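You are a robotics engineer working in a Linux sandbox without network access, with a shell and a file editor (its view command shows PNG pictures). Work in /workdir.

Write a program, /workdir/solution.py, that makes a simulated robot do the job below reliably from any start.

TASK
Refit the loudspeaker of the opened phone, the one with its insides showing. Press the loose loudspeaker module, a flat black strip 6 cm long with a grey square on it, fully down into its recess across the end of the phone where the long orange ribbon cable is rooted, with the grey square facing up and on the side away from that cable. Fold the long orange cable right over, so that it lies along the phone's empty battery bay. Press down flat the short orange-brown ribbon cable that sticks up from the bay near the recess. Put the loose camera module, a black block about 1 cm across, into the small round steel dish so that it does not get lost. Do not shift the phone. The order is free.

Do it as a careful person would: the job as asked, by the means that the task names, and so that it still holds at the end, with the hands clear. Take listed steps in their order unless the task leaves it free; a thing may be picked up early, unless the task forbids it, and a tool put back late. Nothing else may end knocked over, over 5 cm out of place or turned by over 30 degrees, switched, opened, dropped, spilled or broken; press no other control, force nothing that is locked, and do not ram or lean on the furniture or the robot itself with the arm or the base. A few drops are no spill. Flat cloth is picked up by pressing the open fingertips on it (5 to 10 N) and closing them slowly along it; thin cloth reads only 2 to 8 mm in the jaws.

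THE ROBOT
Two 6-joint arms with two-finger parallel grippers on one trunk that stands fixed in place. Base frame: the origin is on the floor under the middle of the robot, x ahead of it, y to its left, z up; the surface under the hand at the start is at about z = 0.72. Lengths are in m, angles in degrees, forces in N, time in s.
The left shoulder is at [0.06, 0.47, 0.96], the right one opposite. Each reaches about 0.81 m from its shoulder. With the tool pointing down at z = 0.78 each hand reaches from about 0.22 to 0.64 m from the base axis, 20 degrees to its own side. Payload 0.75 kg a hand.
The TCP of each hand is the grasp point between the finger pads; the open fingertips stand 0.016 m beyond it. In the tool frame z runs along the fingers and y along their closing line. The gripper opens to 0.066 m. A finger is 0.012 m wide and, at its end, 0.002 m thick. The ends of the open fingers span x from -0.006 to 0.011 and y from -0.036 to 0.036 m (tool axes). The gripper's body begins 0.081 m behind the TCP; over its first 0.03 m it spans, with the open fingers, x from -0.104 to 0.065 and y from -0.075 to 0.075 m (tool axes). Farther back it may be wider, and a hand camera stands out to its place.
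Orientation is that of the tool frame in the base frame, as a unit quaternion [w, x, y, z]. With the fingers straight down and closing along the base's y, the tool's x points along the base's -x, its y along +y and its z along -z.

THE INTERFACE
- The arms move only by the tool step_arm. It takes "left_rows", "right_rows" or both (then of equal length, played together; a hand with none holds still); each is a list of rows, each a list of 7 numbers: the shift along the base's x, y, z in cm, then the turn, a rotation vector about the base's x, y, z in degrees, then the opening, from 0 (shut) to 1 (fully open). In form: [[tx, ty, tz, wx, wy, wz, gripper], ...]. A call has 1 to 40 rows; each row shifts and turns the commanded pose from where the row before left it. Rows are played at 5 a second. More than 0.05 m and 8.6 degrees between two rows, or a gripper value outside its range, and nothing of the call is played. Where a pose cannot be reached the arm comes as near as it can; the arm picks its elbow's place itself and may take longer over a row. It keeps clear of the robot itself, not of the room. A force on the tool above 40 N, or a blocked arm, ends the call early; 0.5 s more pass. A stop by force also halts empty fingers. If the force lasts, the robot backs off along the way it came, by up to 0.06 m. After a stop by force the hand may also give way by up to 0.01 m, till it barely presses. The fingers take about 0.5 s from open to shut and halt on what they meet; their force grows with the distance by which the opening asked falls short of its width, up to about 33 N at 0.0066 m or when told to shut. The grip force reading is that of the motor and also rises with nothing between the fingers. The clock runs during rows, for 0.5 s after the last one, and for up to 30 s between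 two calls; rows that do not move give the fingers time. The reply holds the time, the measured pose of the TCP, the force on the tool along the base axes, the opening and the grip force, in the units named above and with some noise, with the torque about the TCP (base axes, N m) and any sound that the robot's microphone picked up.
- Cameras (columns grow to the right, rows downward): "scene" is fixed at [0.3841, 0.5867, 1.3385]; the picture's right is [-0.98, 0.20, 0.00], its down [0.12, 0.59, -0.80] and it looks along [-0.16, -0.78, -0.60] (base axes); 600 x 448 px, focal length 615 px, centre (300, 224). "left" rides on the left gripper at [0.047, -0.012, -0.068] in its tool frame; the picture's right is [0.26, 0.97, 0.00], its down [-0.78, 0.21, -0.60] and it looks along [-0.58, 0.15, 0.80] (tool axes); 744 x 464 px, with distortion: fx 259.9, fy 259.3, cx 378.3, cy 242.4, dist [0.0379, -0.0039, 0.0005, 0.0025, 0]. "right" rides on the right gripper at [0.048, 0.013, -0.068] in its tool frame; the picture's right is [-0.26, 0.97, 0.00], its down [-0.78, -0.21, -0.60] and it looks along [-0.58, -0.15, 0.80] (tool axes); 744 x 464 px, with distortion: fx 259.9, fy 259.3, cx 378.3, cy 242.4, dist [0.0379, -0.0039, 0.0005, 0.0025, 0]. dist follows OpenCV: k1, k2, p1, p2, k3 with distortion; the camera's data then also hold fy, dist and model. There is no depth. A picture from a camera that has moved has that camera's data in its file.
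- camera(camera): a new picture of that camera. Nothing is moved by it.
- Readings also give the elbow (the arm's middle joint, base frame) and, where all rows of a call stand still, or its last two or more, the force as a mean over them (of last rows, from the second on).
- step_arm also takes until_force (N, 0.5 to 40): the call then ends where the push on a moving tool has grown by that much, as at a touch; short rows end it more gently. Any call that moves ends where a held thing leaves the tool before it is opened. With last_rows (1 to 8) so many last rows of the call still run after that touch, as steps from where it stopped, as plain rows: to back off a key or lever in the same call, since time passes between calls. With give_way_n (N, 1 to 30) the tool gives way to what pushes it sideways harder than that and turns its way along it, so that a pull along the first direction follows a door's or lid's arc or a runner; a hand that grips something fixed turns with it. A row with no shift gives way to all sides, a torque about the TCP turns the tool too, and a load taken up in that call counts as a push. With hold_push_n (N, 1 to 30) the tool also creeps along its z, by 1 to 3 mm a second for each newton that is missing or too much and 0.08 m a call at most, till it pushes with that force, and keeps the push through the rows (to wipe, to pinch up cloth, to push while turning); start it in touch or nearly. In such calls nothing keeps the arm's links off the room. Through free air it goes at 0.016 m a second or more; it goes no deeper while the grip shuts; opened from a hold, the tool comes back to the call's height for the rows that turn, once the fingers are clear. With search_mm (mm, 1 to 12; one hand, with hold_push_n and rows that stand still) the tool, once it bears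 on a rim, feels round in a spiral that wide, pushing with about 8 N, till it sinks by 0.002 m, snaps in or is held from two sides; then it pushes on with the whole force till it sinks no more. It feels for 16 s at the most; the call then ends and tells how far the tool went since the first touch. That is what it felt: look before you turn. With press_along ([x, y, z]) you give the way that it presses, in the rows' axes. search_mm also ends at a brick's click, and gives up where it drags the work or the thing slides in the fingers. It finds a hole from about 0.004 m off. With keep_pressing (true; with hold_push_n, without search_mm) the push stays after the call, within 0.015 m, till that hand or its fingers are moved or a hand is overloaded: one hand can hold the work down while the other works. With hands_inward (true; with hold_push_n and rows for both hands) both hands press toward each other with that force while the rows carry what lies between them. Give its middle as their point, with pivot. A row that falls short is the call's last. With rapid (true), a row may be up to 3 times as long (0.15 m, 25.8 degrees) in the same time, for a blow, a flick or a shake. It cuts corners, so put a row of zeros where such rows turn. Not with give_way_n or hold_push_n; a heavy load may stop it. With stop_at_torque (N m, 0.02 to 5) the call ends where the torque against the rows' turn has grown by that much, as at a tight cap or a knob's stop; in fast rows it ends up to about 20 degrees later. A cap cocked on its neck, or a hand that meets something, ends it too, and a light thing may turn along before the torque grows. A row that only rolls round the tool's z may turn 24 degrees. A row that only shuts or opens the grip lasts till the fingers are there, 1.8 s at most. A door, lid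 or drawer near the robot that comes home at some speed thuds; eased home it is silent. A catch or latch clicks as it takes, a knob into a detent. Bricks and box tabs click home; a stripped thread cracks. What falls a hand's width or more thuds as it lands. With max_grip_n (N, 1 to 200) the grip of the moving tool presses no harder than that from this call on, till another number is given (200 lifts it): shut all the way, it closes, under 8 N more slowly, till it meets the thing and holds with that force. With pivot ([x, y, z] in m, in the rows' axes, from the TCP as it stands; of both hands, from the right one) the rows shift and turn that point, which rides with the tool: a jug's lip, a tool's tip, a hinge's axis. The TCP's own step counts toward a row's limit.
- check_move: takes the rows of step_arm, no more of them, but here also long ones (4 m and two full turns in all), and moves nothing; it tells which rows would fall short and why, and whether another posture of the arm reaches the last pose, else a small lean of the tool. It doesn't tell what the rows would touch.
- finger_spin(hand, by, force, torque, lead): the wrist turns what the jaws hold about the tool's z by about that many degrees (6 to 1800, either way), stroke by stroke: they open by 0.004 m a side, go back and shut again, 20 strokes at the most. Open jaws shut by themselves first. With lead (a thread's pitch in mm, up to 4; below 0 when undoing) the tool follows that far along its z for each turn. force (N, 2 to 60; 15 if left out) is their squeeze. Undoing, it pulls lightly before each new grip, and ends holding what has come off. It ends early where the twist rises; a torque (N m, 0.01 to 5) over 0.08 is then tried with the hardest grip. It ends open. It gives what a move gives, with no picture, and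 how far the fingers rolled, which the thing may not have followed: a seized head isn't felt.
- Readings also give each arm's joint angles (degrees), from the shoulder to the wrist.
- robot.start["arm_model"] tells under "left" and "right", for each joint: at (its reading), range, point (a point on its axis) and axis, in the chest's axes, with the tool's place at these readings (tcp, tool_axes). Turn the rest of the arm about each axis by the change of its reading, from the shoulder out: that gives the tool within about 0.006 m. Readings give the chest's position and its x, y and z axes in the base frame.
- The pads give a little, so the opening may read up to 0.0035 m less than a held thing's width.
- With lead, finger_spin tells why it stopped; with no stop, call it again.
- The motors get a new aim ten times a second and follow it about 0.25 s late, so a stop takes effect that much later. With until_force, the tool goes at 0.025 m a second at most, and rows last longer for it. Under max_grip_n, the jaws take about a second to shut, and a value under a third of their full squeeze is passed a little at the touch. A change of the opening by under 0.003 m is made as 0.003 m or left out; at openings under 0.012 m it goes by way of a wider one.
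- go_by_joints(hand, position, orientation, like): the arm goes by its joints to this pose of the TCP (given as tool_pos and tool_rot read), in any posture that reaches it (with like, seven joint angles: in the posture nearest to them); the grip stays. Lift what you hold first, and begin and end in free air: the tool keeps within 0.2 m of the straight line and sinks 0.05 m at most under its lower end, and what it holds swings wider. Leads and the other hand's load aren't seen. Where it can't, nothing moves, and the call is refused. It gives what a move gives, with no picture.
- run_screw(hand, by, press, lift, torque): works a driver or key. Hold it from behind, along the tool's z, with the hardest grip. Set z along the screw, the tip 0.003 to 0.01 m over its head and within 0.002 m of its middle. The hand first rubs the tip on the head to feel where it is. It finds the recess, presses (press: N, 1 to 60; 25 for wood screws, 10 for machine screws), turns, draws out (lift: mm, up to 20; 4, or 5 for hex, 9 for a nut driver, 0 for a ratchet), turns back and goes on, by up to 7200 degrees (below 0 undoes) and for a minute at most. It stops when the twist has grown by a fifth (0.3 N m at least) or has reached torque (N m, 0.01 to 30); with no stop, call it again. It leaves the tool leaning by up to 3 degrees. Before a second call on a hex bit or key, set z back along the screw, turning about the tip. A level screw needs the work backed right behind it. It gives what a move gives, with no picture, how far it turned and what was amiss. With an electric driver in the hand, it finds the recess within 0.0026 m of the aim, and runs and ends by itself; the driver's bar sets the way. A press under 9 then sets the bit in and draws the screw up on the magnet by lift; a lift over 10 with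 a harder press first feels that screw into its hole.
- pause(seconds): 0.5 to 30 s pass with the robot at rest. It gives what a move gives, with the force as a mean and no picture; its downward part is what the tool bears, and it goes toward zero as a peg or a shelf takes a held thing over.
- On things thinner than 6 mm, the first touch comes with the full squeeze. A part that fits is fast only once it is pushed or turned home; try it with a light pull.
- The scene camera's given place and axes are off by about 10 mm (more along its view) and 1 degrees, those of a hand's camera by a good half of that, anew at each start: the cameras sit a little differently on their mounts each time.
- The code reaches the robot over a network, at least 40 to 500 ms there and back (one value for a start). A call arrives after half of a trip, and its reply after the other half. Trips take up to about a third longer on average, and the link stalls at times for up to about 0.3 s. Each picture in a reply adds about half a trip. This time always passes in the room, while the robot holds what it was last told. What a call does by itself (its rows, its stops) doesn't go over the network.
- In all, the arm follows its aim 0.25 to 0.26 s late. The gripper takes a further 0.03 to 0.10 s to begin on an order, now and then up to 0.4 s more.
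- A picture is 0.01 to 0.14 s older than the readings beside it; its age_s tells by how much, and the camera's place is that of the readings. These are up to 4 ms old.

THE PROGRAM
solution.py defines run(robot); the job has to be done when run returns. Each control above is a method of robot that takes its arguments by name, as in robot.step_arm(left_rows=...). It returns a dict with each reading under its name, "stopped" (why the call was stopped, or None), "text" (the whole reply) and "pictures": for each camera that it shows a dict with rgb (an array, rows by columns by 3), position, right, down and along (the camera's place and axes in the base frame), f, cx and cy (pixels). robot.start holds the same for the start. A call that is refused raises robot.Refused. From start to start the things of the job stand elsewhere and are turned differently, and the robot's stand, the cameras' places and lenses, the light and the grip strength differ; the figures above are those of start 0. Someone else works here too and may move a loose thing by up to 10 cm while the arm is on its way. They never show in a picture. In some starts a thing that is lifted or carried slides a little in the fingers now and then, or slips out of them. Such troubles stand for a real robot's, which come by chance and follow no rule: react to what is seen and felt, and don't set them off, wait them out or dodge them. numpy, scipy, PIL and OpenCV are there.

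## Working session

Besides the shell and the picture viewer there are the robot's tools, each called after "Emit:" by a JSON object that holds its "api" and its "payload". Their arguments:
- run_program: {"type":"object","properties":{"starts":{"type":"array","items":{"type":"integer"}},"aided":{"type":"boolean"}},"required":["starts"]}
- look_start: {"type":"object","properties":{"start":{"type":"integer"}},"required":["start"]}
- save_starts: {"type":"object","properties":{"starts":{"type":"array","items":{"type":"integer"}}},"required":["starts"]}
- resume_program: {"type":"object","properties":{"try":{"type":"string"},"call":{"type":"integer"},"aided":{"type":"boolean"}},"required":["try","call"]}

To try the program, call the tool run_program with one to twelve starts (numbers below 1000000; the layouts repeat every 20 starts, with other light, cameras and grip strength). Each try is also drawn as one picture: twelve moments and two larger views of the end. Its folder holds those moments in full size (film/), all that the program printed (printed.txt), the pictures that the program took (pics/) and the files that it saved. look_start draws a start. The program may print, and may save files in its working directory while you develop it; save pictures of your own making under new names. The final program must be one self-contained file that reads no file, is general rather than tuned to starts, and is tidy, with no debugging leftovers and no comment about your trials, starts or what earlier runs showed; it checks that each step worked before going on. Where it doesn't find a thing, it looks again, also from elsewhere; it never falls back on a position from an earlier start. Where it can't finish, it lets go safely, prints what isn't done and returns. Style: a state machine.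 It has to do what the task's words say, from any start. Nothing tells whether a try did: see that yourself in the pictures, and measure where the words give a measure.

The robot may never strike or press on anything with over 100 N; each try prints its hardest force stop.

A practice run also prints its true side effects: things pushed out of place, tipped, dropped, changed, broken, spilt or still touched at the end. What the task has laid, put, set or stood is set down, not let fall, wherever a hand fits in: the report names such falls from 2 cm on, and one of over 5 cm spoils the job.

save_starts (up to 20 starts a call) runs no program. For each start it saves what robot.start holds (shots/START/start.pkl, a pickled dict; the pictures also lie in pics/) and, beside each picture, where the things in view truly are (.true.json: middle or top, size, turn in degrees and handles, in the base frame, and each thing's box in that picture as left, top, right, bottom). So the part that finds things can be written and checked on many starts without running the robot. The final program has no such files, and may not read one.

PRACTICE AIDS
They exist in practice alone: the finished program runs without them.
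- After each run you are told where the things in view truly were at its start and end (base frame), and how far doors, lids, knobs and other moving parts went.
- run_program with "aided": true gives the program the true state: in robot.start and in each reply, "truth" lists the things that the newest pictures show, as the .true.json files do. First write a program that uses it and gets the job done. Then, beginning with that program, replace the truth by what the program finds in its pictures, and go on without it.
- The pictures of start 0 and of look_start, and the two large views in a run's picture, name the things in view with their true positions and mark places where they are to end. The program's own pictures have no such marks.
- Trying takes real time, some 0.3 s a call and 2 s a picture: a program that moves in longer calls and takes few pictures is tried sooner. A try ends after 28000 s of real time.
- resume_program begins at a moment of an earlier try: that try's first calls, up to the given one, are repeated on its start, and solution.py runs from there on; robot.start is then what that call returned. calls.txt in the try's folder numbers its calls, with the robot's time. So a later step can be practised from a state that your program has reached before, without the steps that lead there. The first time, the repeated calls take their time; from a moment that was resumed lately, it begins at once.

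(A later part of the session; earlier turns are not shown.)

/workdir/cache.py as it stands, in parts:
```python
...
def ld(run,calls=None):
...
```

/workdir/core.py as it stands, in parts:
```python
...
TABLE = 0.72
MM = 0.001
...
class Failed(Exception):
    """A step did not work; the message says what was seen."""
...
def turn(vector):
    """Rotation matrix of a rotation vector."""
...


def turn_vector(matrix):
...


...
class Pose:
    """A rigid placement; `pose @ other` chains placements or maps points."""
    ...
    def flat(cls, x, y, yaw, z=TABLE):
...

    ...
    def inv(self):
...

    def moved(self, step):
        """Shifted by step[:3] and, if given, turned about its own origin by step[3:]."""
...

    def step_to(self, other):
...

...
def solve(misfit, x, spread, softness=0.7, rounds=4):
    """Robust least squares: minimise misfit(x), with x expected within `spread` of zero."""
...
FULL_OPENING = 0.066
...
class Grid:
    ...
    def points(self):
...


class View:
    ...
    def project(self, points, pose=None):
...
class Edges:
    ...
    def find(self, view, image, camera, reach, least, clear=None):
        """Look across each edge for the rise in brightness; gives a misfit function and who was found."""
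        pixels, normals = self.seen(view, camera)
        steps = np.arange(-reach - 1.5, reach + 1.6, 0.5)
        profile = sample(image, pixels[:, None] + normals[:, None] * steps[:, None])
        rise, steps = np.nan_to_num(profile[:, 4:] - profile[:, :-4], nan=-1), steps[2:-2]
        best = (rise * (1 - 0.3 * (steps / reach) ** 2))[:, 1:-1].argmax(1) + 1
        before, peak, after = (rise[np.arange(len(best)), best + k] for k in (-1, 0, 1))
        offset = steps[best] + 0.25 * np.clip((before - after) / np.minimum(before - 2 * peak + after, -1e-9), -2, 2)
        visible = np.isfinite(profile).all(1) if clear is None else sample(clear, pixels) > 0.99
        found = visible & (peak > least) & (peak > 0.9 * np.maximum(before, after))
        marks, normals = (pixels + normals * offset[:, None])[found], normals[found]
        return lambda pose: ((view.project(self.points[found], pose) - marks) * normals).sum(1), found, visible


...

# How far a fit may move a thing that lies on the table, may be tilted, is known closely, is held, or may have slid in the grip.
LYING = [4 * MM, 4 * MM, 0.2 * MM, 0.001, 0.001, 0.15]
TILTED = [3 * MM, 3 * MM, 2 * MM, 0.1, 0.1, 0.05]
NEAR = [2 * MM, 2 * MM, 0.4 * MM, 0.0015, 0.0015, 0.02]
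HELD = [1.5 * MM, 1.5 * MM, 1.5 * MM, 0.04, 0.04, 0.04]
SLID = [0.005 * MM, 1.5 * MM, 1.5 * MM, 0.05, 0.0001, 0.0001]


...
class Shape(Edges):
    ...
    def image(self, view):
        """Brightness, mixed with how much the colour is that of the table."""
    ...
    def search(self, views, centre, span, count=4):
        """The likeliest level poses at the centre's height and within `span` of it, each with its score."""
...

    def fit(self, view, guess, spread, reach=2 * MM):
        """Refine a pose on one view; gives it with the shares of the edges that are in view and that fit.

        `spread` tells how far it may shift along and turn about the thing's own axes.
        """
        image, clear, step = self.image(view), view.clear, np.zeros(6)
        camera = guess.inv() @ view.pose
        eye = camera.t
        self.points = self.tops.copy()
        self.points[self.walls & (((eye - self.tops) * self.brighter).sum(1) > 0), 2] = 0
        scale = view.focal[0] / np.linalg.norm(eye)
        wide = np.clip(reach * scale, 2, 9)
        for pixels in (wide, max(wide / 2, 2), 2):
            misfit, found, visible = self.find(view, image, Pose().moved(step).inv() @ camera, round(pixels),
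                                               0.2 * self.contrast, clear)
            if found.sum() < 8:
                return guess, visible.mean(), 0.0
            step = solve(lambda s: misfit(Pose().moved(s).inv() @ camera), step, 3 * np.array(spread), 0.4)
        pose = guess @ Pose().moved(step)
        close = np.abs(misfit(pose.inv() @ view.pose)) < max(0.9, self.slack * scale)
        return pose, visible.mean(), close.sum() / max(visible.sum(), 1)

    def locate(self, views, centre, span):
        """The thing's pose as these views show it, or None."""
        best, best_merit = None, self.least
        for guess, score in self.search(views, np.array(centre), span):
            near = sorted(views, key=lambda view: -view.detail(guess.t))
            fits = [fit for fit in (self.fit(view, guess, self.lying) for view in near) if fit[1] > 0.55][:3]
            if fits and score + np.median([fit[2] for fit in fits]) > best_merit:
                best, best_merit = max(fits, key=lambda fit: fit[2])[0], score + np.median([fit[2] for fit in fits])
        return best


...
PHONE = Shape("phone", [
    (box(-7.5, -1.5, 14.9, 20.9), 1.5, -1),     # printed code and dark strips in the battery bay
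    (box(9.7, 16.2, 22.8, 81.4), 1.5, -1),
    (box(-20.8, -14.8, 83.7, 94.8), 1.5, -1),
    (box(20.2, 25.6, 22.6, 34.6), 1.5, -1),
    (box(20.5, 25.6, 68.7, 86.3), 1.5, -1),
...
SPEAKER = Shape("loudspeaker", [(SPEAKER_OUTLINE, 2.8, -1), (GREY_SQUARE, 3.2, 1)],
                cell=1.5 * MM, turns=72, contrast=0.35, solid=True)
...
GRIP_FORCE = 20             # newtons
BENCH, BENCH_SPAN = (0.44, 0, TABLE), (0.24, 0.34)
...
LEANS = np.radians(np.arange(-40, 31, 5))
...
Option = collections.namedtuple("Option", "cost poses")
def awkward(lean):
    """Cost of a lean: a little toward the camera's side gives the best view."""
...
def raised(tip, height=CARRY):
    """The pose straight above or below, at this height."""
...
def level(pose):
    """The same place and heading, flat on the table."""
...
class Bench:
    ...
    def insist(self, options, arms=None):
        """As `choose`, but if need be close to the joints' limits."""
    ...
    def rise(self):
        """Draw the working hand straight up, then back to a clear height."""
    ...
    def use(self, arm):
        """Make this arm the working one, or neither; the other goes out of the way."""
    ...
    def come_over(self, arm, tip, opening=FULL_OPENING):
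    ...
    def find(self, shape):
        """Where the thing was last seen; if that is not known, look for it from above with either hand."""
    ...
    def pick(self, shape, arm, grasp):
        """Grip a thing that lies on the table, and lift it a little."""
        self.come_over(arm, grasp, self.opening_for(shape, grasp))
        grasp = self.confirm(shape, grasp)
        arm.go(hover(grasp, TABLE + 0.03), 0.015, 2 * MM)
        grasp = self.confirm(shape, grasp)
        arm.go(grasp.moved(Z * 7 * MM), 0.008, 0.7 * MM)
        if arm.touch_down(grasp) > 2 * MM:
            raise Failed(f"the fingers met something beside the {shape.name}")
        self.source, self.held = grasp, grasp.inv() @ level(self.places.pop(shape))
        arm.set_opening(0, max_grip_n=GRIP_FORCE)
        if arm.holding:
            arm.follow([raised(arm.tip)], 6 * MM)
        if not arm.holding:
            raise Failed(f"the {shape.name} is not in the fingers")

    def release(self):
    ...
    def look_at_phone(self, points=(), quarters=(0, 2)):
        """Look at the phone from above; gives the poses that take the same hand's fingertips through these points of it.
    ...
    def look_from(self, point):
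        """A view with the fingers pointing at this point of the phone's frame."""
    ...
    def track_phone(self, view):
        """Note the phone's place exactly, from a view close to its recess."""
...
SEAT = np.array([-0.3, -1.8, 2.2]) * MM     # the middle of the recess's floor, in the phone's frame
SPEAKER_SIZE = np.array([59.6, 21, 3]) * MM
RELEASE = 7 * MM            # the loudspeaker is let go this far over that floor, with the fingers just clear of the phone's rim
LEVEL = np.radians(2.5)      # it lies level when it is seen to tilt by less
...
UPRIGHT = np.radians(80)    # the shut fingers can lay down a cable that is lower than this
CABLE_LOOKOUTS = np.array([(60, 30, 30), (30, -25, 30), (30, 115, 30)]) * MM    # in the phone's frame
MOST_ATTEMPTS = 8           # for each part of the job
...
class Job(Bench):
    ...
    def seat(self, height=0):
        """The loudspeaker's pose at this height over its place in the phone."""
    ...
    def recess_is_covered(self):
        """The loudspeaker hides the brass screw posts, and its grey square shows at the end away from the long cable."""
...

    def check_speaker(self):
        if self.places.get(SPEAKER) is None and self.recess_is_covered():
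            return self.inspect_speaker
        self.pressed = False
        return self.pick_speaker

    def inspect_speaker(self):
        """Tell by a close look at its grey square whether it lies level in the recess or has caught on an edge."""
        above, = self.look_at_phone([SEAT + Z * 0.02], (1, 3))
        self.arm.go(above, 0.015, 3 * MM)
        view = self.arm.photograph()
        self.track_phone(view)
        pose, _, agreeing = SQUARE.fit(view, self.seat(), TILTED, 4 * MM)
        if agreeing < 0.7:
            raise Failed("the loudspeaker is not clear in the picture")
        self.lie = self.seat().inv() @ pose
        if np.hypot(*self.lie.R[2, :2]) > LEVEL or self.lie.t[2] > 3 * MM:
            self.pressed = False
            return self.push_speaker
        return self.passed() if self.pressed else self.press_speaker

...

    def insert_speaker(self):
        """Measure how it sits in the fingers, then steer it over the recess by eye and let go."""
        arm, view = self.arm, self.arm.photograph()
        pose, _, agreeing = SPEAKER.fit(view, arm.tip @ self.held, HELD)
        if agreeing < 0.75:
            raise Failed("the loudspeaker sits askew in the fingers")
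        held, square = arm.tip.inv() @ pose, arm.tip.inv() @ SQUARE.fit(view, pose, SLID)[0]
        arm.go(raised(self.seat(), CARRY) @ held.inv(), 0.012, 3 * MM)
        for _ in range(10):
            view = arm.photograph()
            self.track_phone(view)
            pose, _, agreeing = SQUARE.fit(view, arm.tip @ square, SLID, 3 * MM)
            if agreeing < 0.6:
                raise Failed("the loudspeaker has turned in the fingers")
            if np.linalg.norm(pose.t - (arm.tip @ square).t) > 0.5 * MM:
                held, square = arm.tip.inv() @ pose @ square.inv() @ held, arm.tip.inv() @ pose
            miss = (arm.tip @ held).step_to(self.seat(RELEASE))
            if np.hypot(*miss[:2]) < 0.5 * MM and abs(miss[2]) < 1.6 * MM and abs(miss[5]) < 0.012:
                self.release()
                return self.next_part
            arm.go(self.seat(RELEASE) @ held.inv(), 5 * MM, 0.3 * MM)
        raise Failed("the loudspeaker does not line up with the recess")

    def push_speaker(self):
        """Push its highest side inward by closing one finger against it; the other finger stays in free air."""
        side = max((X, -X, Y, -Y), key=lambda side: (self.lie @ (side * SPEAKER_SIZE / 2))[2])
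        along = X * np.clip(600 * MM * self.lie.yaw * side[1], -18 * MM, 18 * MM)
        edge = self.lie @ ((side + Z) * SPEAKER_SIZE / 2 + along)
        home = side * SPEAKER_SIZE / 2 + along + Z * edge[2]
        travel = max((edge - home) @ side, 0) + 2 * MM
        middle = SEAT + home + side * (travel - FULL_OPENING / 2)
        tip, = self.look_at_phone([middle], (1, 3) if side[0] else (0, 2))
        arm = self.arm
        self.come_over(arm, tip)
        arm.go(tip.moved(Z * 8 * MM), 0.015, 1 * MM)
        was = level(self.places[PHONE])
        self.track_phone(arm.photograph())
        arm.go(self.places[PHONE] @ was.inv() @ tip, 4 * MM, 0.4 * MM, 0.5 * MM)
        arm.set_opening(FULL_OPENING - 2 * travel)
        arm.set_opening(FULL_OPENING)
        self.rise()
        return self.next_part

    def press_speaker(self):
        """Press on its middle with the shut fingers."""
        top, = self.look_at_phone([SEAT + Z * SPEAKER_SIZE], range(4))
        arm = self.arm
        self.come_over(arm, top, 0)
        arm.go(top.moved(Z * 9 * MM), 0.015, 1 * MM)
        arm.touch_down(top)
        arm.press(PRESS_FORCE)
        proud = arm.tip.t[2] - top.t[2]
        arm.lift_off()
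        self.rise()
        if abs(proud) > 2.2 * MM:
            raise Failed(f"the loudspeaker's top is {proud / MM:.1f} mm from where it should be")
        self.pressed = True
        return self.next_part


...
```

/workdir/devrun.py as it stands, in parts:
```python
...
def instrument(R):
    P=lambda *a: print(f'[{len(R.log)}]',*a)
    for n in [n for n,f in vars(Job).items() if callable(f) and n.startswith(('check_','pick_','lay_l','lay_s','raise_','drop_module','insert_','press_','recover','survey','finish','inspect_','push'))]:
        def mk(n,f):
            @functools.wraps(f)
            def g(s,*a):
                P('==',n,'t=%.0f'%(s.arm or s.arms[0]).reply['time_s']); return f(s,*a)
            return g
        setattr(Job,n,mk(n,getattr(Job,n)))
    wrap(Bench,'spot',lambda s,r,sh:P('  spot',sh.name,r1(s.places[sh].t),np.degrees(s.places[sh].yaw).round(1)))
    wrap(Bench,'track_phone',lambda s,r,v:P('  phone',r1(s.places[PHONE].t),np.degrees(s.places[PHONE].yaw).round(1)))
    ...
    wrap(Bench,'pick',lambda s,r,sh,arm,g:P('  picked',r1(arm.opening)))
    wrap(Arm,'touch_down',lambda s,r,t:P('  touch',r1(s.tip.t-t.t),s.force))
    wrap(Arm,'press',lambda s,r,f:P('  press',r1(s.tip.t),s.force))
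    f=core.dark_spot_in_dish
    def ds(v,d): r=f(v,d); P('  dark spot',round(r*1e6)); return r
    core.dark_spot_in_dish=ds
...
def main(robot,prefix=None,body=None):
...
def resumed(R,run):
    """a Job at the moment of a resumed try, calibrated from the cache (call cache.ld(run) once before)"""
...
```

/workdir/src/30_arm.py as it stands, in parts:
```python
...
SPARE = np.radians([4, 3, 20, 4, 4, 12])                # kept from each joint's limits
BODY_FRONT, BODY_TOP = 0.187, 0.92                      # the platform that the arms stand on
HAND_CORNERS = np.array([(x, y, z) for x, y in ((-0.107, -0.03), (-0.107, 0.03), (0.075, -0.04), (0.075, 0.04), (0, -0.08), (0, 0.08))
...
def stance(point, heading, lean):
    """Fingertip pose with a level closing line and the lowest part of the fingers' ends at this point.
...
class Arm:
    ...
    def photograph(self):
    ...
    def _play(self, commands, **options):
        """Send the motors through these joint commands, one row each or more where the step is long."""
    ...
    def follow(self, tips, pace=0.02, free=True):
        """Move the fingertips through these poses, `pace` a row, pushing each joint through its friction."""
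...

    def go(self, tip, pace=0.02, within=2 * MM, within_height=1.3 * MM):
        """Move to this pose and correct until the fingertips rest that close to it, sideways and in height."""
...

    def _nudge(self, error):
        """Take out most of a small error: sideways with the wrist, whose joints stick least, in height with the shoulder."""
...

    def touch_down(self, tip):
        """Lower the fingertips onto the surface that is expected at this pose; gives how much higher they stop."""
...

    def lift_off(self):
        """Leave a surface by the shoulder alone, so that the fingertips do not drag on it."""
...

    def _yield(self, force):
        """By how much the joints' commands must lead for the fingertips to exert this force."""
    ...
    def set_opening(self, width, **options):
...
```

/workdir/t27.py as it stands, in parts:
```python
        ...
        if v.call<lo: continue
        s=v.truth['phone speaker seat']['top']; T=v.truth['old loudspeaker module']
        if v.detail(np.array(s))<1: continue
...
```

```bash
cd /workdir && cp -r src src_old_ctx4 && python3 - <<'E'
import re
def sub(path,old,new,count=1):
    s=open(path).read(); assert s.count(old)>=1,(path,old); 
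    if count==1: assert s.count(old)==1,(path,old,s.count(old))
    open(path,'w').write(s.replace(old,new))
# --- edges / multi-view fit
sub('src/20_views.py','''        marks, normals = (pixels + normals * offset[:, None])[found], normals[found]
        return lambda pose: ((view.project(self.points[found], pose) - marks) * normals).sum(1), found, visible''',
'''        points, marks, normals = self.points[found], (pixels + normals * offset[:, None])[found], normals[found]
        return lambda pose: ((view.project(points, pose) - marks) * normals).sum(1), found, visible''')
s=open('src/25_things.py').read()
a=s.index('    def fit(self, view, guess'); b=s.index('    def locate(')
s=s[:a]+'''    def trace(self, view, pose, reach):
        """Find the edges within `reach` of this pose; gives a function for their misfit in pixels, the misfit
        that still counts as a fit for each of them, and the share of all edges that is in view."""
        camera = pose.inv() @ view.pose
        self.points = self.tops.copy()
        self.points[self.walls & (((camera.t - self.tops) * self.brighter).sum(1) > 0), 2] = 0
        scale = view.focal[0] / np.linalg.norm(camera.t)
        misfit, found, visible = self.find(view, self.image(view), camera, round(np.clip(reach * scale, 2, 9)),
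                                           0.2 * self.contrast, view.clear)
        return lambda pose: misfit(pose.inv() @ view.pose), np.full(found.sum(), max(0.9, self.slack * scale)), visible.mean()

    def fit(self, views, guess, spread, reach=2 * MM):
        """Refine a pose on these views; gives it with the shares of the edges that are in view and that fit.

        `spread` tells how far it may shift along and turn about the thing's own axes.
        """
        def misfit(step):
            return np.concatenate([part(guess @ Pose().moved(step)) for part in parts])

        step = np.zeros(6)
        for share in (1, 0.5, 0):
            parts, slack, visible = zip(*(self.trace(view, guess @ Pose().moved(step), share * reach) for view in views))
            slack = np.concatenate(slack)
            if len(slack) < 8:
                return guess, np.mean(visible), 0.0
            step = solve(misfit, step, 3 * np.array(spread), 0.4)
        return guess @ Pose().moved(step), np.mean(visible), (np.abs(misfit(step)) < slack).sum() / (sum(visible) * len(self.tops))

'''+s[b:]
s=s.replace('self.fit(view, guess, self.lying)','self.fit([view], guess, self.lying)')
s=s.replace('''# How far a fit may move a thing that lies on the table, may be tilted, is known closely, is held, or may have slid in the grip.
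LYING = [4 * MM, 4 * MM, 0.2 * MM, 0.001, 0.001, 0.15]
TILTED = [3 * MM, 3 * MM, 2 * MM, 0.1, 0.1, 0.05]
NEAR = [2 * MM, 2 * MM, 0.4 * MM, 0.0015, 0.0015, 0.02]
HELD = [1.5 * MM, 1.5 * MM, 1.5 * MM, 0.04, 0.04, 0.04]
SLID = [0.005 * MM, 1.5 * MM, 1.5 * MM, 0.05, 0.0001, 0.0001]
''','''# How far a fit may shift and turn a thing that...
LYING = [4 * MM, 4 * MM, 0.2 * MM, 0.001, 0.001, 0.15]          # lies on the table
TILTED = [3 * MM, 3 * MM, 2 * MM, 0.1, 0.1, 0.05]               # may have caught on something
NEAR = [2 * MM, 2 * MM, 0.4 * MM, 0.0015, 0.0015, 0.02]         # is known closely
HELD = [1.5 * MM, 1.5 * MM, 1.5 * MM, 0.04, 0.04, 0.04]         # has just been gripped
SLID = [0.005 * MM, 1.5 * MM, 1.5 * MM, 0.05, 0.0001, 0.0001]   # may have slid in the grip
''')
open('src/25_things.py','w').write(s)
for f in ('src/40_bench.py','src/50_job.py'):
    s=open(f).read(); s=re.sub(r'\.fit\(view,','.fit([view],',s); open(f,'w').write(s)

# --- arm
s=open('src/30_arm.py').read()
a=s.index('    def go(self'); b=s.index('    def _nudge')
s=s[:a]+'''    def go(self, tip, pace=0.02, within=2 * MM, within_height=1.5 * MM):
        """Move to this pose and correct until the fingertips rest that close to it, sideways and in height."""
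        if np.linalg.norm(self.tip.t - tip.t) > 3 * MM:
            self.follow([tip], pace)
        for _ in range(24):
            error = self.tip.step_to(tip)
            aside = np.linalg.norm(error[:2])
            if abs(error[2]) > max(within, within_height) or aside > 4 * MM or np.linalg.norm(error[3:]) > 0.05:
                self.follow([tip], pace)
            elif aside > within or abs(error[5]) * 0.04 > within:
                self._nudge(error)
            else:
                return
        if np.linalg.norm(self.tip.t - tip.t) > 2 * MM + within:
            raise Failed(f"the {self.side} hand does not settle at {tip.t.round(3)}")

'''+s[b:]
a=s.index('    def touch_down'); b=s.index('    def lift_off')
s=s[:a]+'''    def touch_down(self, tip, beyond=4 * MM):
        """Lower the fingertips until they touch, or to at most `beyond` under this pose; gives how much higher they stop."""
        self.follow([tip.moved(Z * max(3.5 * MM - beyond, MM))], 5 * MM, free=False)
        for _ in range(12):
            before = self.tip.t[2]
            left = before - tip.t[2] + beyond
            if left < 0.4 * MM:
                break
            self._play([self.command + self._yield(-Z * np.clip(left / (2.5 * MM), 0.4, 2))] * 2)
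            if before - self.tip.t[2] < 0.25 * MM and self.force[2] > TOUCH_FORCE:
                break
        return self.tip.t[2] - tip.t[2]

    def correct_height(self, error):
        """Take out an error in the fingertips' height that a touch has shown."""
        self.offsets[10] -= error

'''+s[b:]
s=s.replace('''BODY_FRONT, BODY_TOP''','''TOUCH_FORCE = 6.5                                       # newtons; a little more than the joints' friction reads as
BODY_FRONT, BODY_TOP''',1)
open('src/30_arm.py','w').write(s)

# --- bench
sub('src/40_bench.py','''        arm.go(grasp.moved(Z * 7 * MM), 0.008, 0.7 * MM)
        if arm.touch_down(grasp) > 2 * MM:
            raise Failed(f"the fingers met something beside the {shape.name}")
        self.source, self.held = grasp, grasp.inv() @ level(self.places.pop(shape))
        arm.set_opening(0, max_grip_n=GRIP_FORCE)
        if arm.holding:
            arm.follow([raised(arm.tip)], 6 * MM)
        if not arm.holding:
            raise Failed(f"the {shape.name} is not in the fingers")
''','''        arm.go(grasp.moved(Z * 8 * MM), 0.008, 0.7 * MM)
        error = arm.touch_down(grasp)
        if error > 3 * MM:
            raise Failed(f"the fingers met something beside the {shape.name}")
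        self.source = grasp
        self.take(shape, grasp.inv() @ level(self.places[shape]))
        arm.correct_height(error)

    def take(self, shape, held):
        """Close the fingers on a thing that has this pose in their frame, and lift it a little."""
        arm, self.held, self.places[shape] = self.arm, held, None
        arm.set_opening(0, max_grip_n=GRIP_FORCE)
        if arm.holding:
            arm.follow([raised(arm.tip)], 6 * MM)
        if not arm.holding:
            raise Failed(f"the {shape.name} is not in the fingers")
''')

# --- job
s=open('src/50_job.py').read()
s=s.replace('''RELEASE = 7 * MM            # the loudspeaker is let go this far over that floor, with the fingers just clear of the phone's rim''',
'''RELEASE = 9 * MM            # the loudspeaker is let go this far over that floor, with the fingers clear of the phone's rim
DIVIDER, RIM = 5.5 * MM, 7 * MM     # heights of the recess's walls: the one toward the bay, and the others''')
s=s.replace('abs(miss[2]) < 1.6 * MM','abs(miss[2]) < 2.4 * MM').replace('arm.go(self.seat(RELEASE) @ held.inv(), 5 * MM, 0.3 * MM)','arm.go(self.seat(RELEASE) @ held.inv(), 5 * MM, 0.35 * MM, 2 * MM)')
a=s.index('    def check_speaker'); b=s.index('    def inspect_speaker')
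s=s[:a]+'''    def speaker_is_on_phone(self):
        """Look from several sides for a loudspeaker that has fallen onto the phone, and note how it lies."""
        self.views = [self.view] + [self.look_from(point) for point in PHONE_LOOKOUTS]
        guesses = SPEAKER.search(self.views, level(self.places[PHONE]) @ (0.01, 0.03, 4 * MM), (0.1, 0.12))
        fits = [SPEAKER.fit(self.views, guess, TILTED, 4 * MM) for guess, _ in guesses]
        fits = [SPEAKER.fit(self.views, pose, TILTED) for pose, _, _ in fits]
        pose, _, agreeing = max(fits, key=lambda fit: fit[2], default=(Pose(), 0, 0))
        self.lie = self.seat().inv() @ pose
        return agreeing > 0.5 and pose.t[2] > TABLE + 1.7 * MM

    def check_speaker(self):
        if self.places.get(SPEAKER) is None and self.recess_is_covered():
            return self.inspect_speaker
        self.pressed = False
        if self.places.get(SPEAKER) is None and self.speaker_is_on_phone():
            return self.regrip_speaker if abs(self.lie.t[0]) > 6 * MM else self.push_speaker
        return self.pick_speaker

'''+s[b:]
a=s.index('    def insert_speaker')
s=s[:a]+'''    def regrip_speaker(self):
        """Take it by its ends again, with the fingers slanted as it lies on the phone."""
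        place = self.seat() @ self.lie
        grips = [(awkward(lean), stance(Z * 0.3 * MM, heading, lean)) for heading in (np.pi / 2, -np.pi / 2) for lean in LEANS]
        arm, (grasp, _) = self.insist(Option(cost, [place @ grip, self.seat(RELEASE) @ grip]) for cost, grip in grips)
        held = grasp.inv() @ place
        self.come_over(arm, grasp)
        arm.go(grasp @ Pose(t=-Z * 0.025), 0.015, 2 * MM)
        place = SPEAKER.fit(self.views + [arm.photograph()], place, TILTED)[0]
        grasp = place @ held.inv()
        arm.go(grasp.moved(place.R[:, 2] * 9 * MM), 0.008, 0.7 * MM)
        arm.touch_down(grasp, 0)
        self.take(SPEAKER, arm.tip.inv() @ place)
        return self.insert_speaker

'''+s[a:]
a=s.index('    def push_speaker'); b=s.index('    def press_speaker')
s=s[:a]+'''    def push_speaker(self):
        """Push its highest side inward by closing one finger against it, just over the wall that it has caught on."""
        side = max((X, -X, Y, -Y), key=lambda side: (self.lie @ (side * SPEAKER_SIZE / 2))[2])
        edge = self.lie @ (side * SPEAKER_SIZE / 2 + X * np.clip(0.6 * self.lie.yaw * side[1], -0.018, 0.018))
        middle = SEAT + edge + side * (6 * MM - FULL_OPENING / 2)
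        middle[2] = (DIVIDER if side[1] > 0 else RIM) + 1.3 * MM
        tip, = self.look_at_phone([middle], (1, 3) if side[0] else (0, 2))
        arm = self.arm
        self.come_over(arm, tip)
        arm.go(tip.moved(Z * 9 * MM), 0.015, 1 * MM)
        self.track_phone(arm.photograph())
        arm.touch_down(tip, 0)
        finger = (self.seat().inv() @ arm.tip.t) @ side + FULL_OPENING / 2
        travel = finger - np.abs(side) @ SPEAKER_SIZE / 2 + 0.3 * MM
        arm.set_opening(max(FULL_OPENING - 2 * travel, 0))
        arm.set_opening(FULL_OPENING)
        self.rise()
        return self.next_part

'''+s[b:]
s=s.replace('CABLE_LOOKOUTS','PHONE_LOOKOUTS')
open('src/50_job.py','w').write(s)
E
sed -i "s/'inspect_','push'))/'inspect_','push','regrip'))/" devrun.py
python3 build.py && python3 -c "import core" && cat cache.py load.py && grep -n "== pick_speaker\|== check_speaker" runs/023_start{43,51,42}/log.txt | head -20; cat > rpl.py <<'E'
"""re-run the fits of a recorded run with the present core: rpl.py RUN"""
import sys,numpy as np,core
from core import *
from cache import ld
E
```

```text
from load import *
import os,glob,sys
def ld(run,calls=None):
    run=run.rstrip('/'); f='/workdir/cache/'+os.path.basename(run)+'.pkl'
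    arms,views=load(run,calls)
    if not os.path.exists(f):
        out={}
        t=time.time(); r=calibrate(list(arms.values()),[v for a in arms.values() for v in [v for v in views if v.arm is a][:6]])
        for s,a in arms.items():
            out[s]=(a.mount.R,a.mount.t,a.offsets); print(run,s,np.degrees(a.offsets[:8]).round(2),(a.offsets[8:]*1000).round(1))
        print(r,round(time.time()-t,1))
        pickle.dump(out,open(f,'wb'))
    for s,(R,t,o) in pickle.load(open(f,'rb')).items(): arms[s].mount=Pose(R,t); arms[s].offsets=o
    for v in views: v.pose=v.arm.modelled(v.joints)@v.arm.mount
    return arms,views
RUNS=['runs/007_start1']+sorted(glob.glob('runs/009_start*'))
if __name__=='__main__':
    os.makedirs('cache',exist_ok=True)
    for r in RUNS[int(sys.argv[1])::2]: ld(r)
from core import *
from dev import *
import pickle,time
def load(run,calls=None):
    """views of a recorded run, per arm, with truth"""
    R=Replay(run); arms={s:Arm(R,s) for s in ('left','right')}
    views=[]; T={}
    for t in R.start.get('truth',[]) or []: T[t['name']]=t
    for n,(name,kw,r) in enumerate(R.rec):
        T=dict(T)
        for t in r.get('truth',[]) or []: T[t['name']]=t
        if name=='camera':
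            if kw['camera']=='scene' or (calls is not None and n+1 not in calls and n>=30): continue
            a=arms[kw['camera']]; R.n=n; v=a.photograph(); v.truth=T; v.call=n+1; v.seen={t['name'] for t in r.get('truth',[]) or []}; views.append(v)
        elif 'left_tool_pos' in r:
            for a in arms.values(): a._take(r)
    try:
        for v,t in zip(views,pickle.load(open(run+'/tags.pkl','rb'))): v.tag=t[1]
    except FileNotFoundError: pass
    return arms,views
runs/023_start43/log.txt:76:[104] == check_speaker t=225
runs/023_start43/log.txt:77:[104] == pick_speaker t=225
runs/023_start43/log.txt:102:[133] == check_speaker t=276
runs/023_start43/log.txt:119:[153] == check_speaker t=330
runs/023_start43/log.txt:145:[172] == check_speaker t=370
runs/023_start51/log.txt:76:[114] == check_speaker t=228
runs/023_start51/log.txt:77:[114] == pick_speaker t=228
runs/023_start51/log.txt:101:[138] == check_speaker t=271
runs/023_start51/log.txt:118:[162] == check_speaker t=335
runs/023_start51/log.txt:144:[182] == check_speaker t=388
runs/023_start42/log.txt:93:[140] == check_speaker t=325
runs/023_start42/log.txt:94:[140] == pick_speaker t=325
runs/023_start42/log.txt:120:[172] == check_speaker t=384
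runs/023_start42/log.txt:138:[192] == check_speaker t=430
runs/023_start42/log.txt:164:[214] == check_speaker t=475
```

```bash
cd /workdir && python3 -c "
from cache import ld
for r in ('43','51','42'): ld('runs/023_start'+r,[])
" >/dev/null; cat > exp.py <<'E'
"""dev only: drop experiments with the loudspeaker"""
import devrun,core
from core import *
r1=devrun.r1
def truth(R):
    T={}
    for _,_,r in R.log:
        for t in r.get('truth') or []: T[t['name']]=t
    s,p=T['old loudspeaker module'],T['phone speaker seat']
    d=(np.array(s['centre'])-p['top'])@turn(Z*np.radians(p['yaw']+90))
    return f"TRUE {r1(d)} yaw {s['yaw']-p['yaw']} tilt {s.get('tilt')} seat {p['top']} {p['yaw']}"
def drops(run,cases,finish=True):
    def body(R):
        J=devrun.resumed(R,run); J.part=J.check_speaker
        J.find(PHONE); J.places[SPEAKER]=SPEAKER.locate(J.views,BENCH,BENCH_SPAN)
        state=J.pick_speaker; todo=list(cases)
        J.done=set(J.parts)-{J.check_speaker}
        for _ in range(60):
            try:
                if state==J.insert_speaker and todo:
                    dx,dy,dyaw,h=todo.pop(0); a=J.arm; print('## DROP',dx,dy,dyaw,h)
                    v=a.photograph(); held=a.tip.inv()@SPEAKER.fit([v],a.tip@J.held,HELD)[0]
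                    a.go(J.seat(0.023)@Pose.flat(dx*MM,dy*MM,np.radians(dyaw),0)@held.inv(),0.012,2*MM)
                    if h<20:
                        J.track_phone(a.photograph()); a.go(J.seat(h*MM)@Pose.flat(dx*MM,dy*MM,np.radians(dyaw),0)@held.inv(),0.005,0.4*MM,2*MM)
                    J.release(); state=J.check_speaker
                name=state.__name__; state=state()
                if name in('check_speaker','inspect_speaker'): print('## ->',state.__name__,r1(J.lie.t),np.degrees(turn_vector(J.lie.R)).round(1),truth(R))
                if name in('push_speaker','regrip_speaker','press_speaker'): print('## after',name,truth(R))
                if state==J.press_speaker and not finish: break
            except J.troubles as t:
                print('## TROUBLE',state.__name__,t); state=J.recover
            if J.check_speaker in J.done or state==J.finish: break
        J.use(None)
    return body
E
cat > solution.py <<'E'
import sys; sys.path.insert(0,'/workdir')
import devrun,exp
def run(robot): devrun.main(robot,body=exp.drops('023_start43',[(58,32,0,25),(44,25,1,25),(30,17,0,25),(17,10,0,25),(9,5,0,25)],False))
E
```

```text
(no output)
```

Emit:
{"api": "resume_program", "payload": {"try": "023_start43", "call": 104, "aided": true}}

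```text
start 43: the program crashed; ended at 338 s after 51 calls; force stops 0; side effects: none; picture: runs/024_start43/film.png
truly, at the start (base frame, m): old loudspeaker module middle [0.487, -0.05, 0.722], turned -90.0 degrees; phone speaker seat top [0.342, -0.128, 0.722], turned -92.0 degrees; wide orange flat cable middle [0.375, -0.125, 0.742], turned to 60.0 degrees (shut 0.0, open 180.0); short brown flat cable middle [0.321, -0.102, 0.738], turned to 52.0 degrees (shut 0.0, open 100.0); front camera module middle [0.532, -0.003, 0.722], turned -30.0 degrees; steel screw dish middle [0.523, -0.245, 0.728], turned -177.0 degrees; wide cable plug middle [0.389, -0.162, 0.791], turned to -11.0 degrees (shut -25.0, open 1.0); wide cable middle middle [0.382, -0.142, 0.768], turned to -7.1 degrees (shut -25.0, open 1.0); old phone battery pull tab middle [0.436, -0.244, 0.722], turned to -9.0 degrees (shut -9.0, open 180.0); old phone battery middle [0.408, -0.216, 0.722], turned -136.0 degrees; old phone battery lead middle [0.43, -0.165, 0.723], turned to -0.1 degrees (shut -10.0, open 170.0); perforated tweezer leaf middle [0.341, 0.107, 0.726], turned to 1.7 degrees (shut 0.0, open 2.0); fine tweezers middle [0.343, 0.075, 0.724], turned 1.0 degrees; fine tweezer leaf middle [0.335, 0.068, 0.724], turned to 8.2 degrees (shut 0.0, open 8.0); precision screwdriver middle [0.389, 0.094, 0.726], turned -37.0 degrees; perforated tweezers middle [0.333, 0.112, 0.723], turned 147.0 degrees
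truly, at the end (base frame, m): old loudspeaker module middle [0.4, -0.1, 0.726], turned -92.0 degrees; phone speaker seat top [0.342, -0.128, 0.722], turned -92.0 degrees; wide orange flat cable middle [0.371, -0.099, 0.727], turned to 180.0 degrees (shut 0.0, open 180.0); short brown flat cable middle [0.321, -0.094, 0.723], turned to -0.0 degrees (shut 0.0, open 100.0); front camera module middle [0.523, -0.243, 0.726], turned -32.0 degrees; steel screw dish middle [0.523, -0.245, 0.728], turned -177.0 degrees; wide cable middle middle [0.372, -0.067, 0.727], turned to 1.0 degrees (shut -25.0, open 1.0); old phone battery lead middle [0.43, -0.165, 0.723], turned to -0.1 degrees (shut -10.0, open 170.0); wide cable plug middle [0.373, -0.037, 0.727], turned to -3.3 degrees (shut -25.0, open 1.0); opened phone middle [0.346, -0.067, 0.724], turned -92.0 degrees; small steel bracket middle [0.442, -0.03, 0.72], turned -90.0 degrees; old phone battery middle [0.408, -0.216, 0.722], turned -136.0 degrees; old phone battery pull tab middle [0.436, -0.244, 0.722], turned to -9.0 degrees (shut -9.0, open 180.0); swivel cap middle [0.435, 0.058, 0.728], turned to 0.0 degrees (shut 0.0, open 360.0); white pry card middle [0.469, 0.063, 0.72], turned -90.0 degrees; fine tweezer leaf middle [0.335, 0.068, 0.724], turned to 8.2 degrees (shut 0.0, open 8.0)
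truly, parts that move: wide orange flat cable turns from 0 (shut) to 180 (open) degrees: 60 at the start, 60 to 180 on the way, 180 at the end; short brown flat cable turns from 0 (shut) to 100 (open) degrees: 52 at the start, -0 to 52 on the way, -0 at the end; wide cable plug turns from -25 (shut) to 1 (open) degrees: -11 at the start, -11 to -3.3 on the way, -3.3 at the end; wide cable middle turns from -25 (shut) to 1 (open) degrees: -7.1 at the start, -7.1 to 1 on the way, 1 at the end; old phone battery pull tab turns from -9 (shut) to 180 (open) degrees: -9 at the start, -9 to -9 on the way, -9 at the end; old phone battery lead turns from -10 (shut) to 170 (open) degrees: -0.1 at the start, -0.1 to -0.1 on the way, -0.1 at the end; perforated tweezer leaf turns from 0 (shut) to 2 (open) degrees: 1.7 at the start, 1.7 to 1.7 on the way, 1.7 at the end; fine tweezer leaf turns from 0 (shut) to 8 (open) degrees: 8.2 at the start, 8.2 to 8.2 on the way, 8.2 at the end
Traceback (most recent call last):
  File "solution.py", line 3, in run
    def run(robot): devrun.main(robot,body=exp.drops('023_start43',[(58,32,0,25),(44,25,1,25),(30,17,0,25),(17,10,0,25),(9,5,0,25)],False))
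                    ~~~~~~~~~~~^^^^^^^^^^^^^^^^^^^^^^^^^^^^^^^^^^^^^^^^^^^^^^^^^^^^^^^^^^^^^^^^^^^^^^^^^^^^^^^^^^^^^^^^^^^^^^^^^^^^^^^^^^^^
  File "/workdir/devrun.py", line 54, in main
    try: (body or core.run)(R)
         ~~~~~~~~~~~~~~~~~~^^^
  File "/workdir/exp.py", line 27, in body
    name=state.__name__; state=state()
                               ~~~~~^^
  File "/workdir/devrun.py", line 19, in g
    P('==',n,'t=%.0f'%(s.arm or s.arms[0]).reply['time_s']); return f(s,*a)
                                                                    ~^^^^^^
  File "/workdir/core.py", line 1370, in regrip_speaker
    arm.touch_down(grasp, 0)
    ~~~~~~~~~~~~~~^^^^^^^^^^
  File "/workdir/devrun.py", line 11, in g
    r=f(s,*a,**k); after(s,r,*a,**k); return r
                   ~~~~~^^^^^^^^^^^^
TypeError: instrument.<locals>.<lambda>() takes 3 positional arguments but 4 were given
```

```bash
cd /workdir && sed -i "s/wrap(Arm,'touch_down',lambda s,r,t:/wrap(Arm,'touch_down',lambda s,r,t,*a:/" devrun.py && grep -v "^   \[call" runs/024_start43/log.txt | grep -E "##|touch|picked" | cut -c1-170
```

```text
[24]   touch [-0.5 -1.4 -0.1] [12.8 11.9  9.7]
[26]   picked 58.3
## DROP 58 32 0 25
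## -> regrip_speaker [56.6 30.8  3.1] [-0.6  9.2 -0.1] TRUE [57. 30.  4.] yaw 0.0 tilt 9 seat [0.342, -0.128, 0.722] -92.0
    arm.touch_down(grasp, 0)
```

Emit:
{"api": "resume_program", "payload": {"try": "023_start43", "call": 104, "aided": true}}

```text
start 43: the program ran to its end; ended at 803 s after 238 calls; force stops 0; side effects: none; picture: runs/025_start43/film.png
truly, at the start (base frame, m): old loudspeaker module middle [0.487, -0.05, 0.722], turned -90.0 degrees; phone speaker seat top [0.342, -0.128, 0.722], turned -92.0 degrees; wide orange flat cable middle [0.375, -0.125, 0.742], turned to 60.0 degrees (shut 0.0, open 180.0); short brown flat cable middle [0.321, -0.102, 0.738], turned to 52.0 degrees (shut 0.0, open 100.0); front camera module middle [0.532, -0.003, 0.722], turned -30.0 degrees; steel screw dish middle [0.523, -0.245, 0.728], turned -177.0 degrees; wide cable plug middle [0.389, -0.162, 0.791], turned to -11.0 degrees (shut -25.0, open 1.0); wide cable middle middle [0.382, -0.142, 0.768], turned to -7.1 degrees (shut -25.0, open 1.0); old phone battery pull tab middle [0.436, -0.244, 0.722], turned to -9.0 degrees (shut -9.0, open 180.0); old phone battery middle [0.408, -0.216, 0.722], turned -136.0 degrees; old phone battery lead middle [0.43, -0.165, 0.723], turned to -0.1 degrees (shut -10.0, open 170.0); perforated tweezer leaf middle [0.341, 0.107, 0.726], turned to 1.7 degrees (shut 0.0, open 2.0); fine tweezers middle [0.343, 0.075, 0.724], turned 1.0 degrees; fine tweezer leaf middle [0.335, 0.068, 0.724], turned to 8.2 degrees (shut 0.0, open 8.0); precision screwdriver middle [0.389, 0.094, 0.726], turned -37.0 degrees; perforated tweezers middle [0.333, 0.112, 0.723], turned 147.0 degrees
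truly, at the end (base frame, m): old loudspeaker module middle [0.359, -0.122, 0.729], turned -93.0 degrees; phone speaker seat top [0.342, -0.128, 0.722], turned -92.0 degrees; wide orange flat cable middle [0.371, -0.099, 0.727], turned to 180.0 degrees (shut 0.0, open 180.0); short brown flat cable middle [0.321, -0.094, 0.723], turned to -0.0 degrees (shut 0.0, open 100.0); front camera module middle [0.523, -0.243, 0.726], turned -32.0 degrees; steel screw dish middle [0.523, -0.245, 0.728], turned -177.0 degrees; old phone battery pull tab middle [0.436, -0.244, 0.722], turned to -9.0 degrees (shut -9.0, open 180.0); old blue toothbrush middle [0.347, 0.204, 0.727], turned -90.0 degrees; brackets drawer middle [0.549, -0.433, 0.788], slid to 0.0 (shut 0.0, open 0.105); old phone battery middle [0.408, -0.216, 0.722], turned -136.0 degrees; stickers box middle [0.523, 0.242, 0.754], turned -45.0 degrees; amber heat tape roll middle [0.483, 0.208, 0.74], turned -90.0 degrees; clear parts tub middle [0.51, 0.198, 0.75], turned -46.0 degrees; blue solder wick spool middle [0.524, 0.242, 0.73], turned -90.0 degrees; small parts cabinet middle [0.545, -0.52, 0.798], turned 90.0 degrees; wipes box middle [0.552, 0.205, 0.761], turned -47.0 degrees
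truly, parts that move: wide orange flat cable turns from 0 (shut) to 180 (open) degrees: 60 at the start, 60 to 180 on the way, 180 at the end; short brown flat cable turns from 0 (shut) to 100 (open) degrees: 52 at the start, -0 to 52 on the way, -0 at the end; wide cable plug turns from -25 (shut) to 1 (open) degrees: -11 at the start, -11 to -3.3 on the way, -3.3 at the end; wide cable middle turns from -25 (shut) to 1 (open) degrees: -7.1 at the start, -7.1 to 1 on the way, 1 at the end; old phone battery pull tab turns from -9 (shut) to 180 (open) degrees: -9 at the start, -9 to -9 on the way, -9 at the end; old phone battery lead turns from -10 (shut) to 170 (open) degrees: -0.1 at the start, -0.1 to -0.1 on the way, -0.1 at the end; perforated tweezer leaf turns from 0 (shut) to 2 (open) degrees: 1.7 at the start, 1.7 to 1.7 on the way, 1.7 at the end; fine tweezer leaf turns from 0 (shut) to 8 (open) degrees: 8.2 at the start, 8.2 to 8.2 on the way, 8.2 at the end
```

```bash
cd /workdir && grep -v "^   \[call" runs/025_start43/log.txt | grep -E "##|touch|picked|fit loud|covered" | cut -c1-170; ls runs/025_start43/pics | tail -40 | grep png | tr '\n' ' '; cat mont.py
```

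```text
[30]   touch [ 0.2  0.2 -0.2] [-7.  -6.2  9.8]
[32]   picked 58.3
## DROP 58 32 0 25
[33]   fit loudspeaker [-0.1 -0.1  0. ] [-0.6 -0.1  0.1] 0.87 1.0
[40]   covered False
## -> regrip_speaker [57.2 31.   2.6] [ 0.2  8.9 -0.4] TRUE [57. 30.  4.] yaw 0.0 tilt 9 seat [0.342, -0.128, 0.722] -92.0
[62]   touch [ 0.5 -0.9  1.6] [6.1 5.2 7.9]
## after regrip_speaker TRUE [58. 29. 21.] yaw -1.0 tilt 9 seat [0.342, -0.128, 0.722] -92.0
## DROP 44 25 1 25
[65]   fit loudspeaker [0.2 0.5 0.9] [-0.3 -0.5 -0. ] 0.88 0.94
[70]   covered False
## -> regrip_speaker [44.  25.5  4.3] [-0.2 12.6  1.2] TRUE [44.2 24.6  6. ] yaw 1.0 tilt 13 seat [0.342, -0.128, 0.722] -92.0
[84]   touch [ 0.4 -1.3  1.4] [4.7 3.  7.8]
## after regrip_speaker TRUE [43.2 22.5 20. ] yaw 1.0 tilt 13 seat [0.342, -0.128, 0.722] -92.0
## DROP 30 17 0 25
[87]   fit loudspeaker [-0.   0.2  0.5] [-0.2 -0.8  0.1] 0.89 0.86
[93]   covered False
## -> regrip_speaker [27.2 18.5  5.9] [-0.3 -0.5  0.5] TRUE [27.4 18.   7. ] yaw 1.0 tilt 1 seat [0.342, -0.128, 0.722] -92.0
[113]   touch [-0.4 -0.8 -0.3] [-3.5 -3.4  4.4]
## after regrip_speaker TRUE [27.4 18.  23. ] yaw 1.0 tilt 1 seat [0.342, -0.128, 0.722] -92.0
## DROP 17 10 0 25
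[116]   fit loudspeaker [-0.5  0.2 -0.1] [-0.7  0.   0.1] 0.88 0.87
[121]   covered True
## -> inspect_speaker [27.2 18.5  5.9] [-0.3 -0.5  0.5] TRUE [16.8  6.6  7. ] yaw -1.0 tilt 2 seat [0.342, -0.128, 0.722] -92.0
## TROUBLE inspect_speaker the loudspeaker is not clear in the picture
[132]   covered True
## -> inspect_speaker [27.2 18.5  5.9] [-0.3 -0.5  0.5] TRUE [16.8  6.6  7. ] yaw -1.0 tilt 2 seat [0.342, -0.128, 0.722] -92.0
## TROUBLE inspect_speaker the loudspeaker is not clear in the picture
[143]   covered True
## -> inspect_speaker [27.2 18.5  5.9] [-0.3 -0.5  0.5] TRUE [16.8  6.6  7. ] yaw -1.0 tilt 2 seat [0.342, -0.128, 0.722] -92.0
## TROUBLE inspect_speaker the loudspeaker is not clear in the picture
[154]   covered True
## -> inspect_speaker [27.2 18.5  5.9] [-0.3 -0.5  0.5] TRUE [16.8  6.6  7. ] yaw -1.0 tilt 2 seat [0.342, -0.128, 0.722] -92.0
## TROUBLE inspect_speaker the loudspeaker is not clear in the picture
[165]   covered True
## -> inspect_speaker [27.2 18.5  5.9] [-0.3 -0.5  0.5] TRUE [16.8  6.6  7. ] yaw -1.0 tilt 2 seat [0.342, -0.128, 0.722] -92.0
## TROUBLE inspect_speaker the loudspeaker is not clear in the picture
[176]   covered True
## -> inspect_speaker [27.2 18.5  5.9] [-0.3 -0.5  0.5] TRUE [16.8  6.6  7. ] yaw -1.0 tilt 2 seat [0.342, -0.128, 0.722] -92.0
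## TROUBLE inspect_speaker the loudspeaker is not clear in the picture
[187]   covered True
## -> inspect_speaker [27.2 18.5  5.9] [-0.3 -0.5  0.5] TRUE [16.8  6.6  7. ] yaw -1.0 tilt 2 seat [0.342, -0.128, 0.722] -92.0
## TROUBLE inspect_speaker the loudspeaker is not clear in the picture
[198]   covered True
## -> inspect_speaker [27.2 18.5  5.9] [-0.3 -0.5  0.5] TRUE [16.8  6.6  7. ] yaw -1.0 tilt 2 seat [0.342, -0.128, 0.722] -92.0
## TROUBLE inspect_speaker the loudspeaker is not clear in the picture
[209]   covered True
## -> inspect_speaker [27.2 18.5  5.9] [-0.3 -0.5  0.5] TRUE [16.8  6.6  7. ] yaw -1.0 tilt 2 seat [0.342, -0.128, 0.722] -92.0
## TROUBLE inspect_speaker the loudspeaker is not clear in the picture
326_right.png 328_right.png 336_right.png 338_right.png 340_right.png 348_right.png 350_right.png 352_right.png 359_right.png 362_right.png 364_right.png 371_right.png 373_right.png 375_right.png 377_right.png 379_right.png 381_right.png 384_right.png 386_right.png 388_right.png import sys,cv2,numpy as np
def mont(ims,cols,out,labels=None):
    h=max(i.shape[0] for i in ims); w=max(i.shape[1] for i in ims)
    rows=(len(ims)+cols-1)//cols
    M=np.zeros((rows*h,cols*w,3),np.uint8)
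    for k,i in enumerate(ims):
        if i.ndim==2: i=cv2.cvtColor(i,cv2.COLOR_GRAY2BGR)
        i=np.ascontiguousarray(i)
        if labels: cv2.putText(i,str(labels[k]),(4,16),0,0.5,(0,255,255),1)
        M[k//cols*h:k//cols*h+i.shape[0],k%cols*w:k%cols*w+i.shape[1]]=i
    cv2.imwrite(out,M)
if __name__=='__main__':
    cols=int(sys.argv[1]); fs=sys.argv[2:]
    mont([cv2.imread(f) for f in fs],cols,'/workdir/v/m.png',[f.split('/')[-1] for f in fs])
```

```bash
cd /workdir && cat > t40.py <<'E'
from cache import *
import re
r1=lambda a:np.round(np.asarray(a)*1000,1)
SEAT=core_SEAT=np.array([-0.3,-1.8,2.2])*MM
def test(views,phone,tag):
    seat=Pose.flat(*(phone@SEAT)[:2],phone.yaw,phone.t[2]+SEAT[2])
    gs=SPEAKER.search(views,level(phone)@(0.01,0.03,3*MM),(0.1,0.12))
    out=[]
    for g,s in gs[:3]:
        p=SPEAKER.fit(views,g,TILTED,4*MM)[0]; p,_,a=SPEAKER.fit(views,p,TILTED); l=seat.inv()@p
        out.append(f"{s:.2f}/{a:.2f}/{SQUARE.fit(views,p,NEAR)[2]:.2f} {r1(l.t)} {np.degrees(turn_vector(l.R)).round()}")
    print(tag,' | '.join(out))
for run in sorted(glob.glob('runs/023*')):
    L=open(run+'/log.txt').read()
    groups=[(int(m[1]),int(m[2])) for m in re.finditer(r'\[(\d+)\]   spot phone[^\n]*\n(?:(?:   \[call|\[\d+\]   plan)[^\n]*\n)*\[(\d+)\]   angle',L)]
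    groups=[groups[4],groups[-1]]
    arms,views=ld(run,{c for g in groups for c in g}); V={v.call:v for v in views}
    ph=PHONE.locate(views[:12],BENCH,BENCH_SPAN)
    for g,t in zip(groups,('empty','seated')):
        vs=[V[c] for c in g]; p=PHONE.locate(vs[:1],level(ph).t,(0.1,0.1)); test(vs,p,run[-2:]+' '+t)
E
python3 t40.py 2>&1 | grep -v "^runs\|^None"
```

```text
41 empty 0.50/0.39/0.53 [ 28.1 100.3   1.5] [ -3.   8. -87.] | 0.48/0.40/0.42 [-25.4  18.5   1.1] [-19. -14.  97.] | 0.47/0.43/0.45 [-23.6 111.7  -0.6] [-15. -15. -87.]
41 seated 0.56/0.38/0.87 [0.9 2.2 2.1] [-2. 14.  4.] | 0.50/0.39/0.52 [ 28.1 100.5   1.2] [ -4.   9. -87.] | 0.46/0.43/0.41 [-23.7 111.5  -0.8] [-14. -14. -87.]
42 empty 0.48/0.40/0.54 [ 27.9 100.    2.3] [ -8.  11. -87.] | 0.47/0.37/0.36 [-24.  109.6  -1.8] [ -7.  -9. -92.] | 0.47/0.38/0.48 [-24.7  18.6   2.9] [-16. -18.  94.]
42 seated 0.57/0.44/0.83 [2.2 1.3 6.8] [-5.  9. -5.] | 0.48/0.36/0.48 [ 29.6 100.3   1.1] [ 26.  -7. -90.] | 0.47/0.37/0.48 [-23.5 111.5  -0.4] [-14. -15. -89.]
43 empty 0.51/0.42/0.47 [ 29.2 100.9  -0.5] [ 19. -12. -88.] | 0.48/0.47/0.43 [-22.5  18.8   6.8] [-13. -22.  88.] | 0.46/0.28/0.77 [ 0.5 -0.8  2.1] [-25.  20.  -7.]
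43 seated 0.51/0.31/0.86 [0.2 2.4 2.5] [ 7. 15. -1.] | 0.51/0.41/0.52 [28.8 99.8 -0.6] [ 18.  -1. -88.] | 0.47/0.46/0.54 [-21.5  17.7   8. ] [ -6. -24.  86.]
47 empty 0.55/0.31/0.46 [ 29.2 101.1  -0.2] [ 19. -14. -87.] | 0.49/0.44/0.48 [-25.4  18.3   1.2] [-17. -16.  96.] | 0.45/0.43/0.41 [-23.7 111.6  -0.7] [-15. -15. -88.]
47 seated 0.57/0.45/0.88 [-0.8  1.   0. ] [-5. 23. -3.] | 0.53/0.41/0.52 [27.9 99.6  2.4] [ -5.  11. -87.] | 0.46/0.42/0.42 [-23.6 111.3  -1.1] [-14. -13. -89.]
50 empty 0.48/0.40/0.42 [-26.7  17.5  -0.6] [-12. -18.  95.] | 0.47/0.45/0.52 [28.1 99.2  2.8] [ -3.   8. -87.] | 0.44/0.33/0.77 [ 0.9 -0.5  3.5] [-22.  17.  -7.]
50 seated 0.57/0.41/0.88 [1.2 0.1 4.9] [-2.  8. -3.] | 0.48/0.42/0.52 [27.9 98.9  2.5] [ -6.  14. -86.] | 0.46/0.47/0.55 [-21.8  16.9   7.4] [ -5. -27.  84.]
51 empty 0.48/0.36/0.48 [-25.6  17.9   1.2] [-13. -15.  97.] | 0.48/0.42/0.54 [28.  99.6  2.1] [ -5.   9. -87.] | 0.46/0.49/0.42 [-17.8 108.2   0.1] [ -5.  29. 177.]
51 seated 0.50/0.32/0.87 [ 0.5 -0.5  3.2] [-3. 11. -7.] | 0.48/0.42/0.52 [27.9 99.3  2.2] [ -3.   9. -87.] | 0.46/0.51/0.41 [-18.  108.3  -0.3] [ -5.  29. 177.]
```

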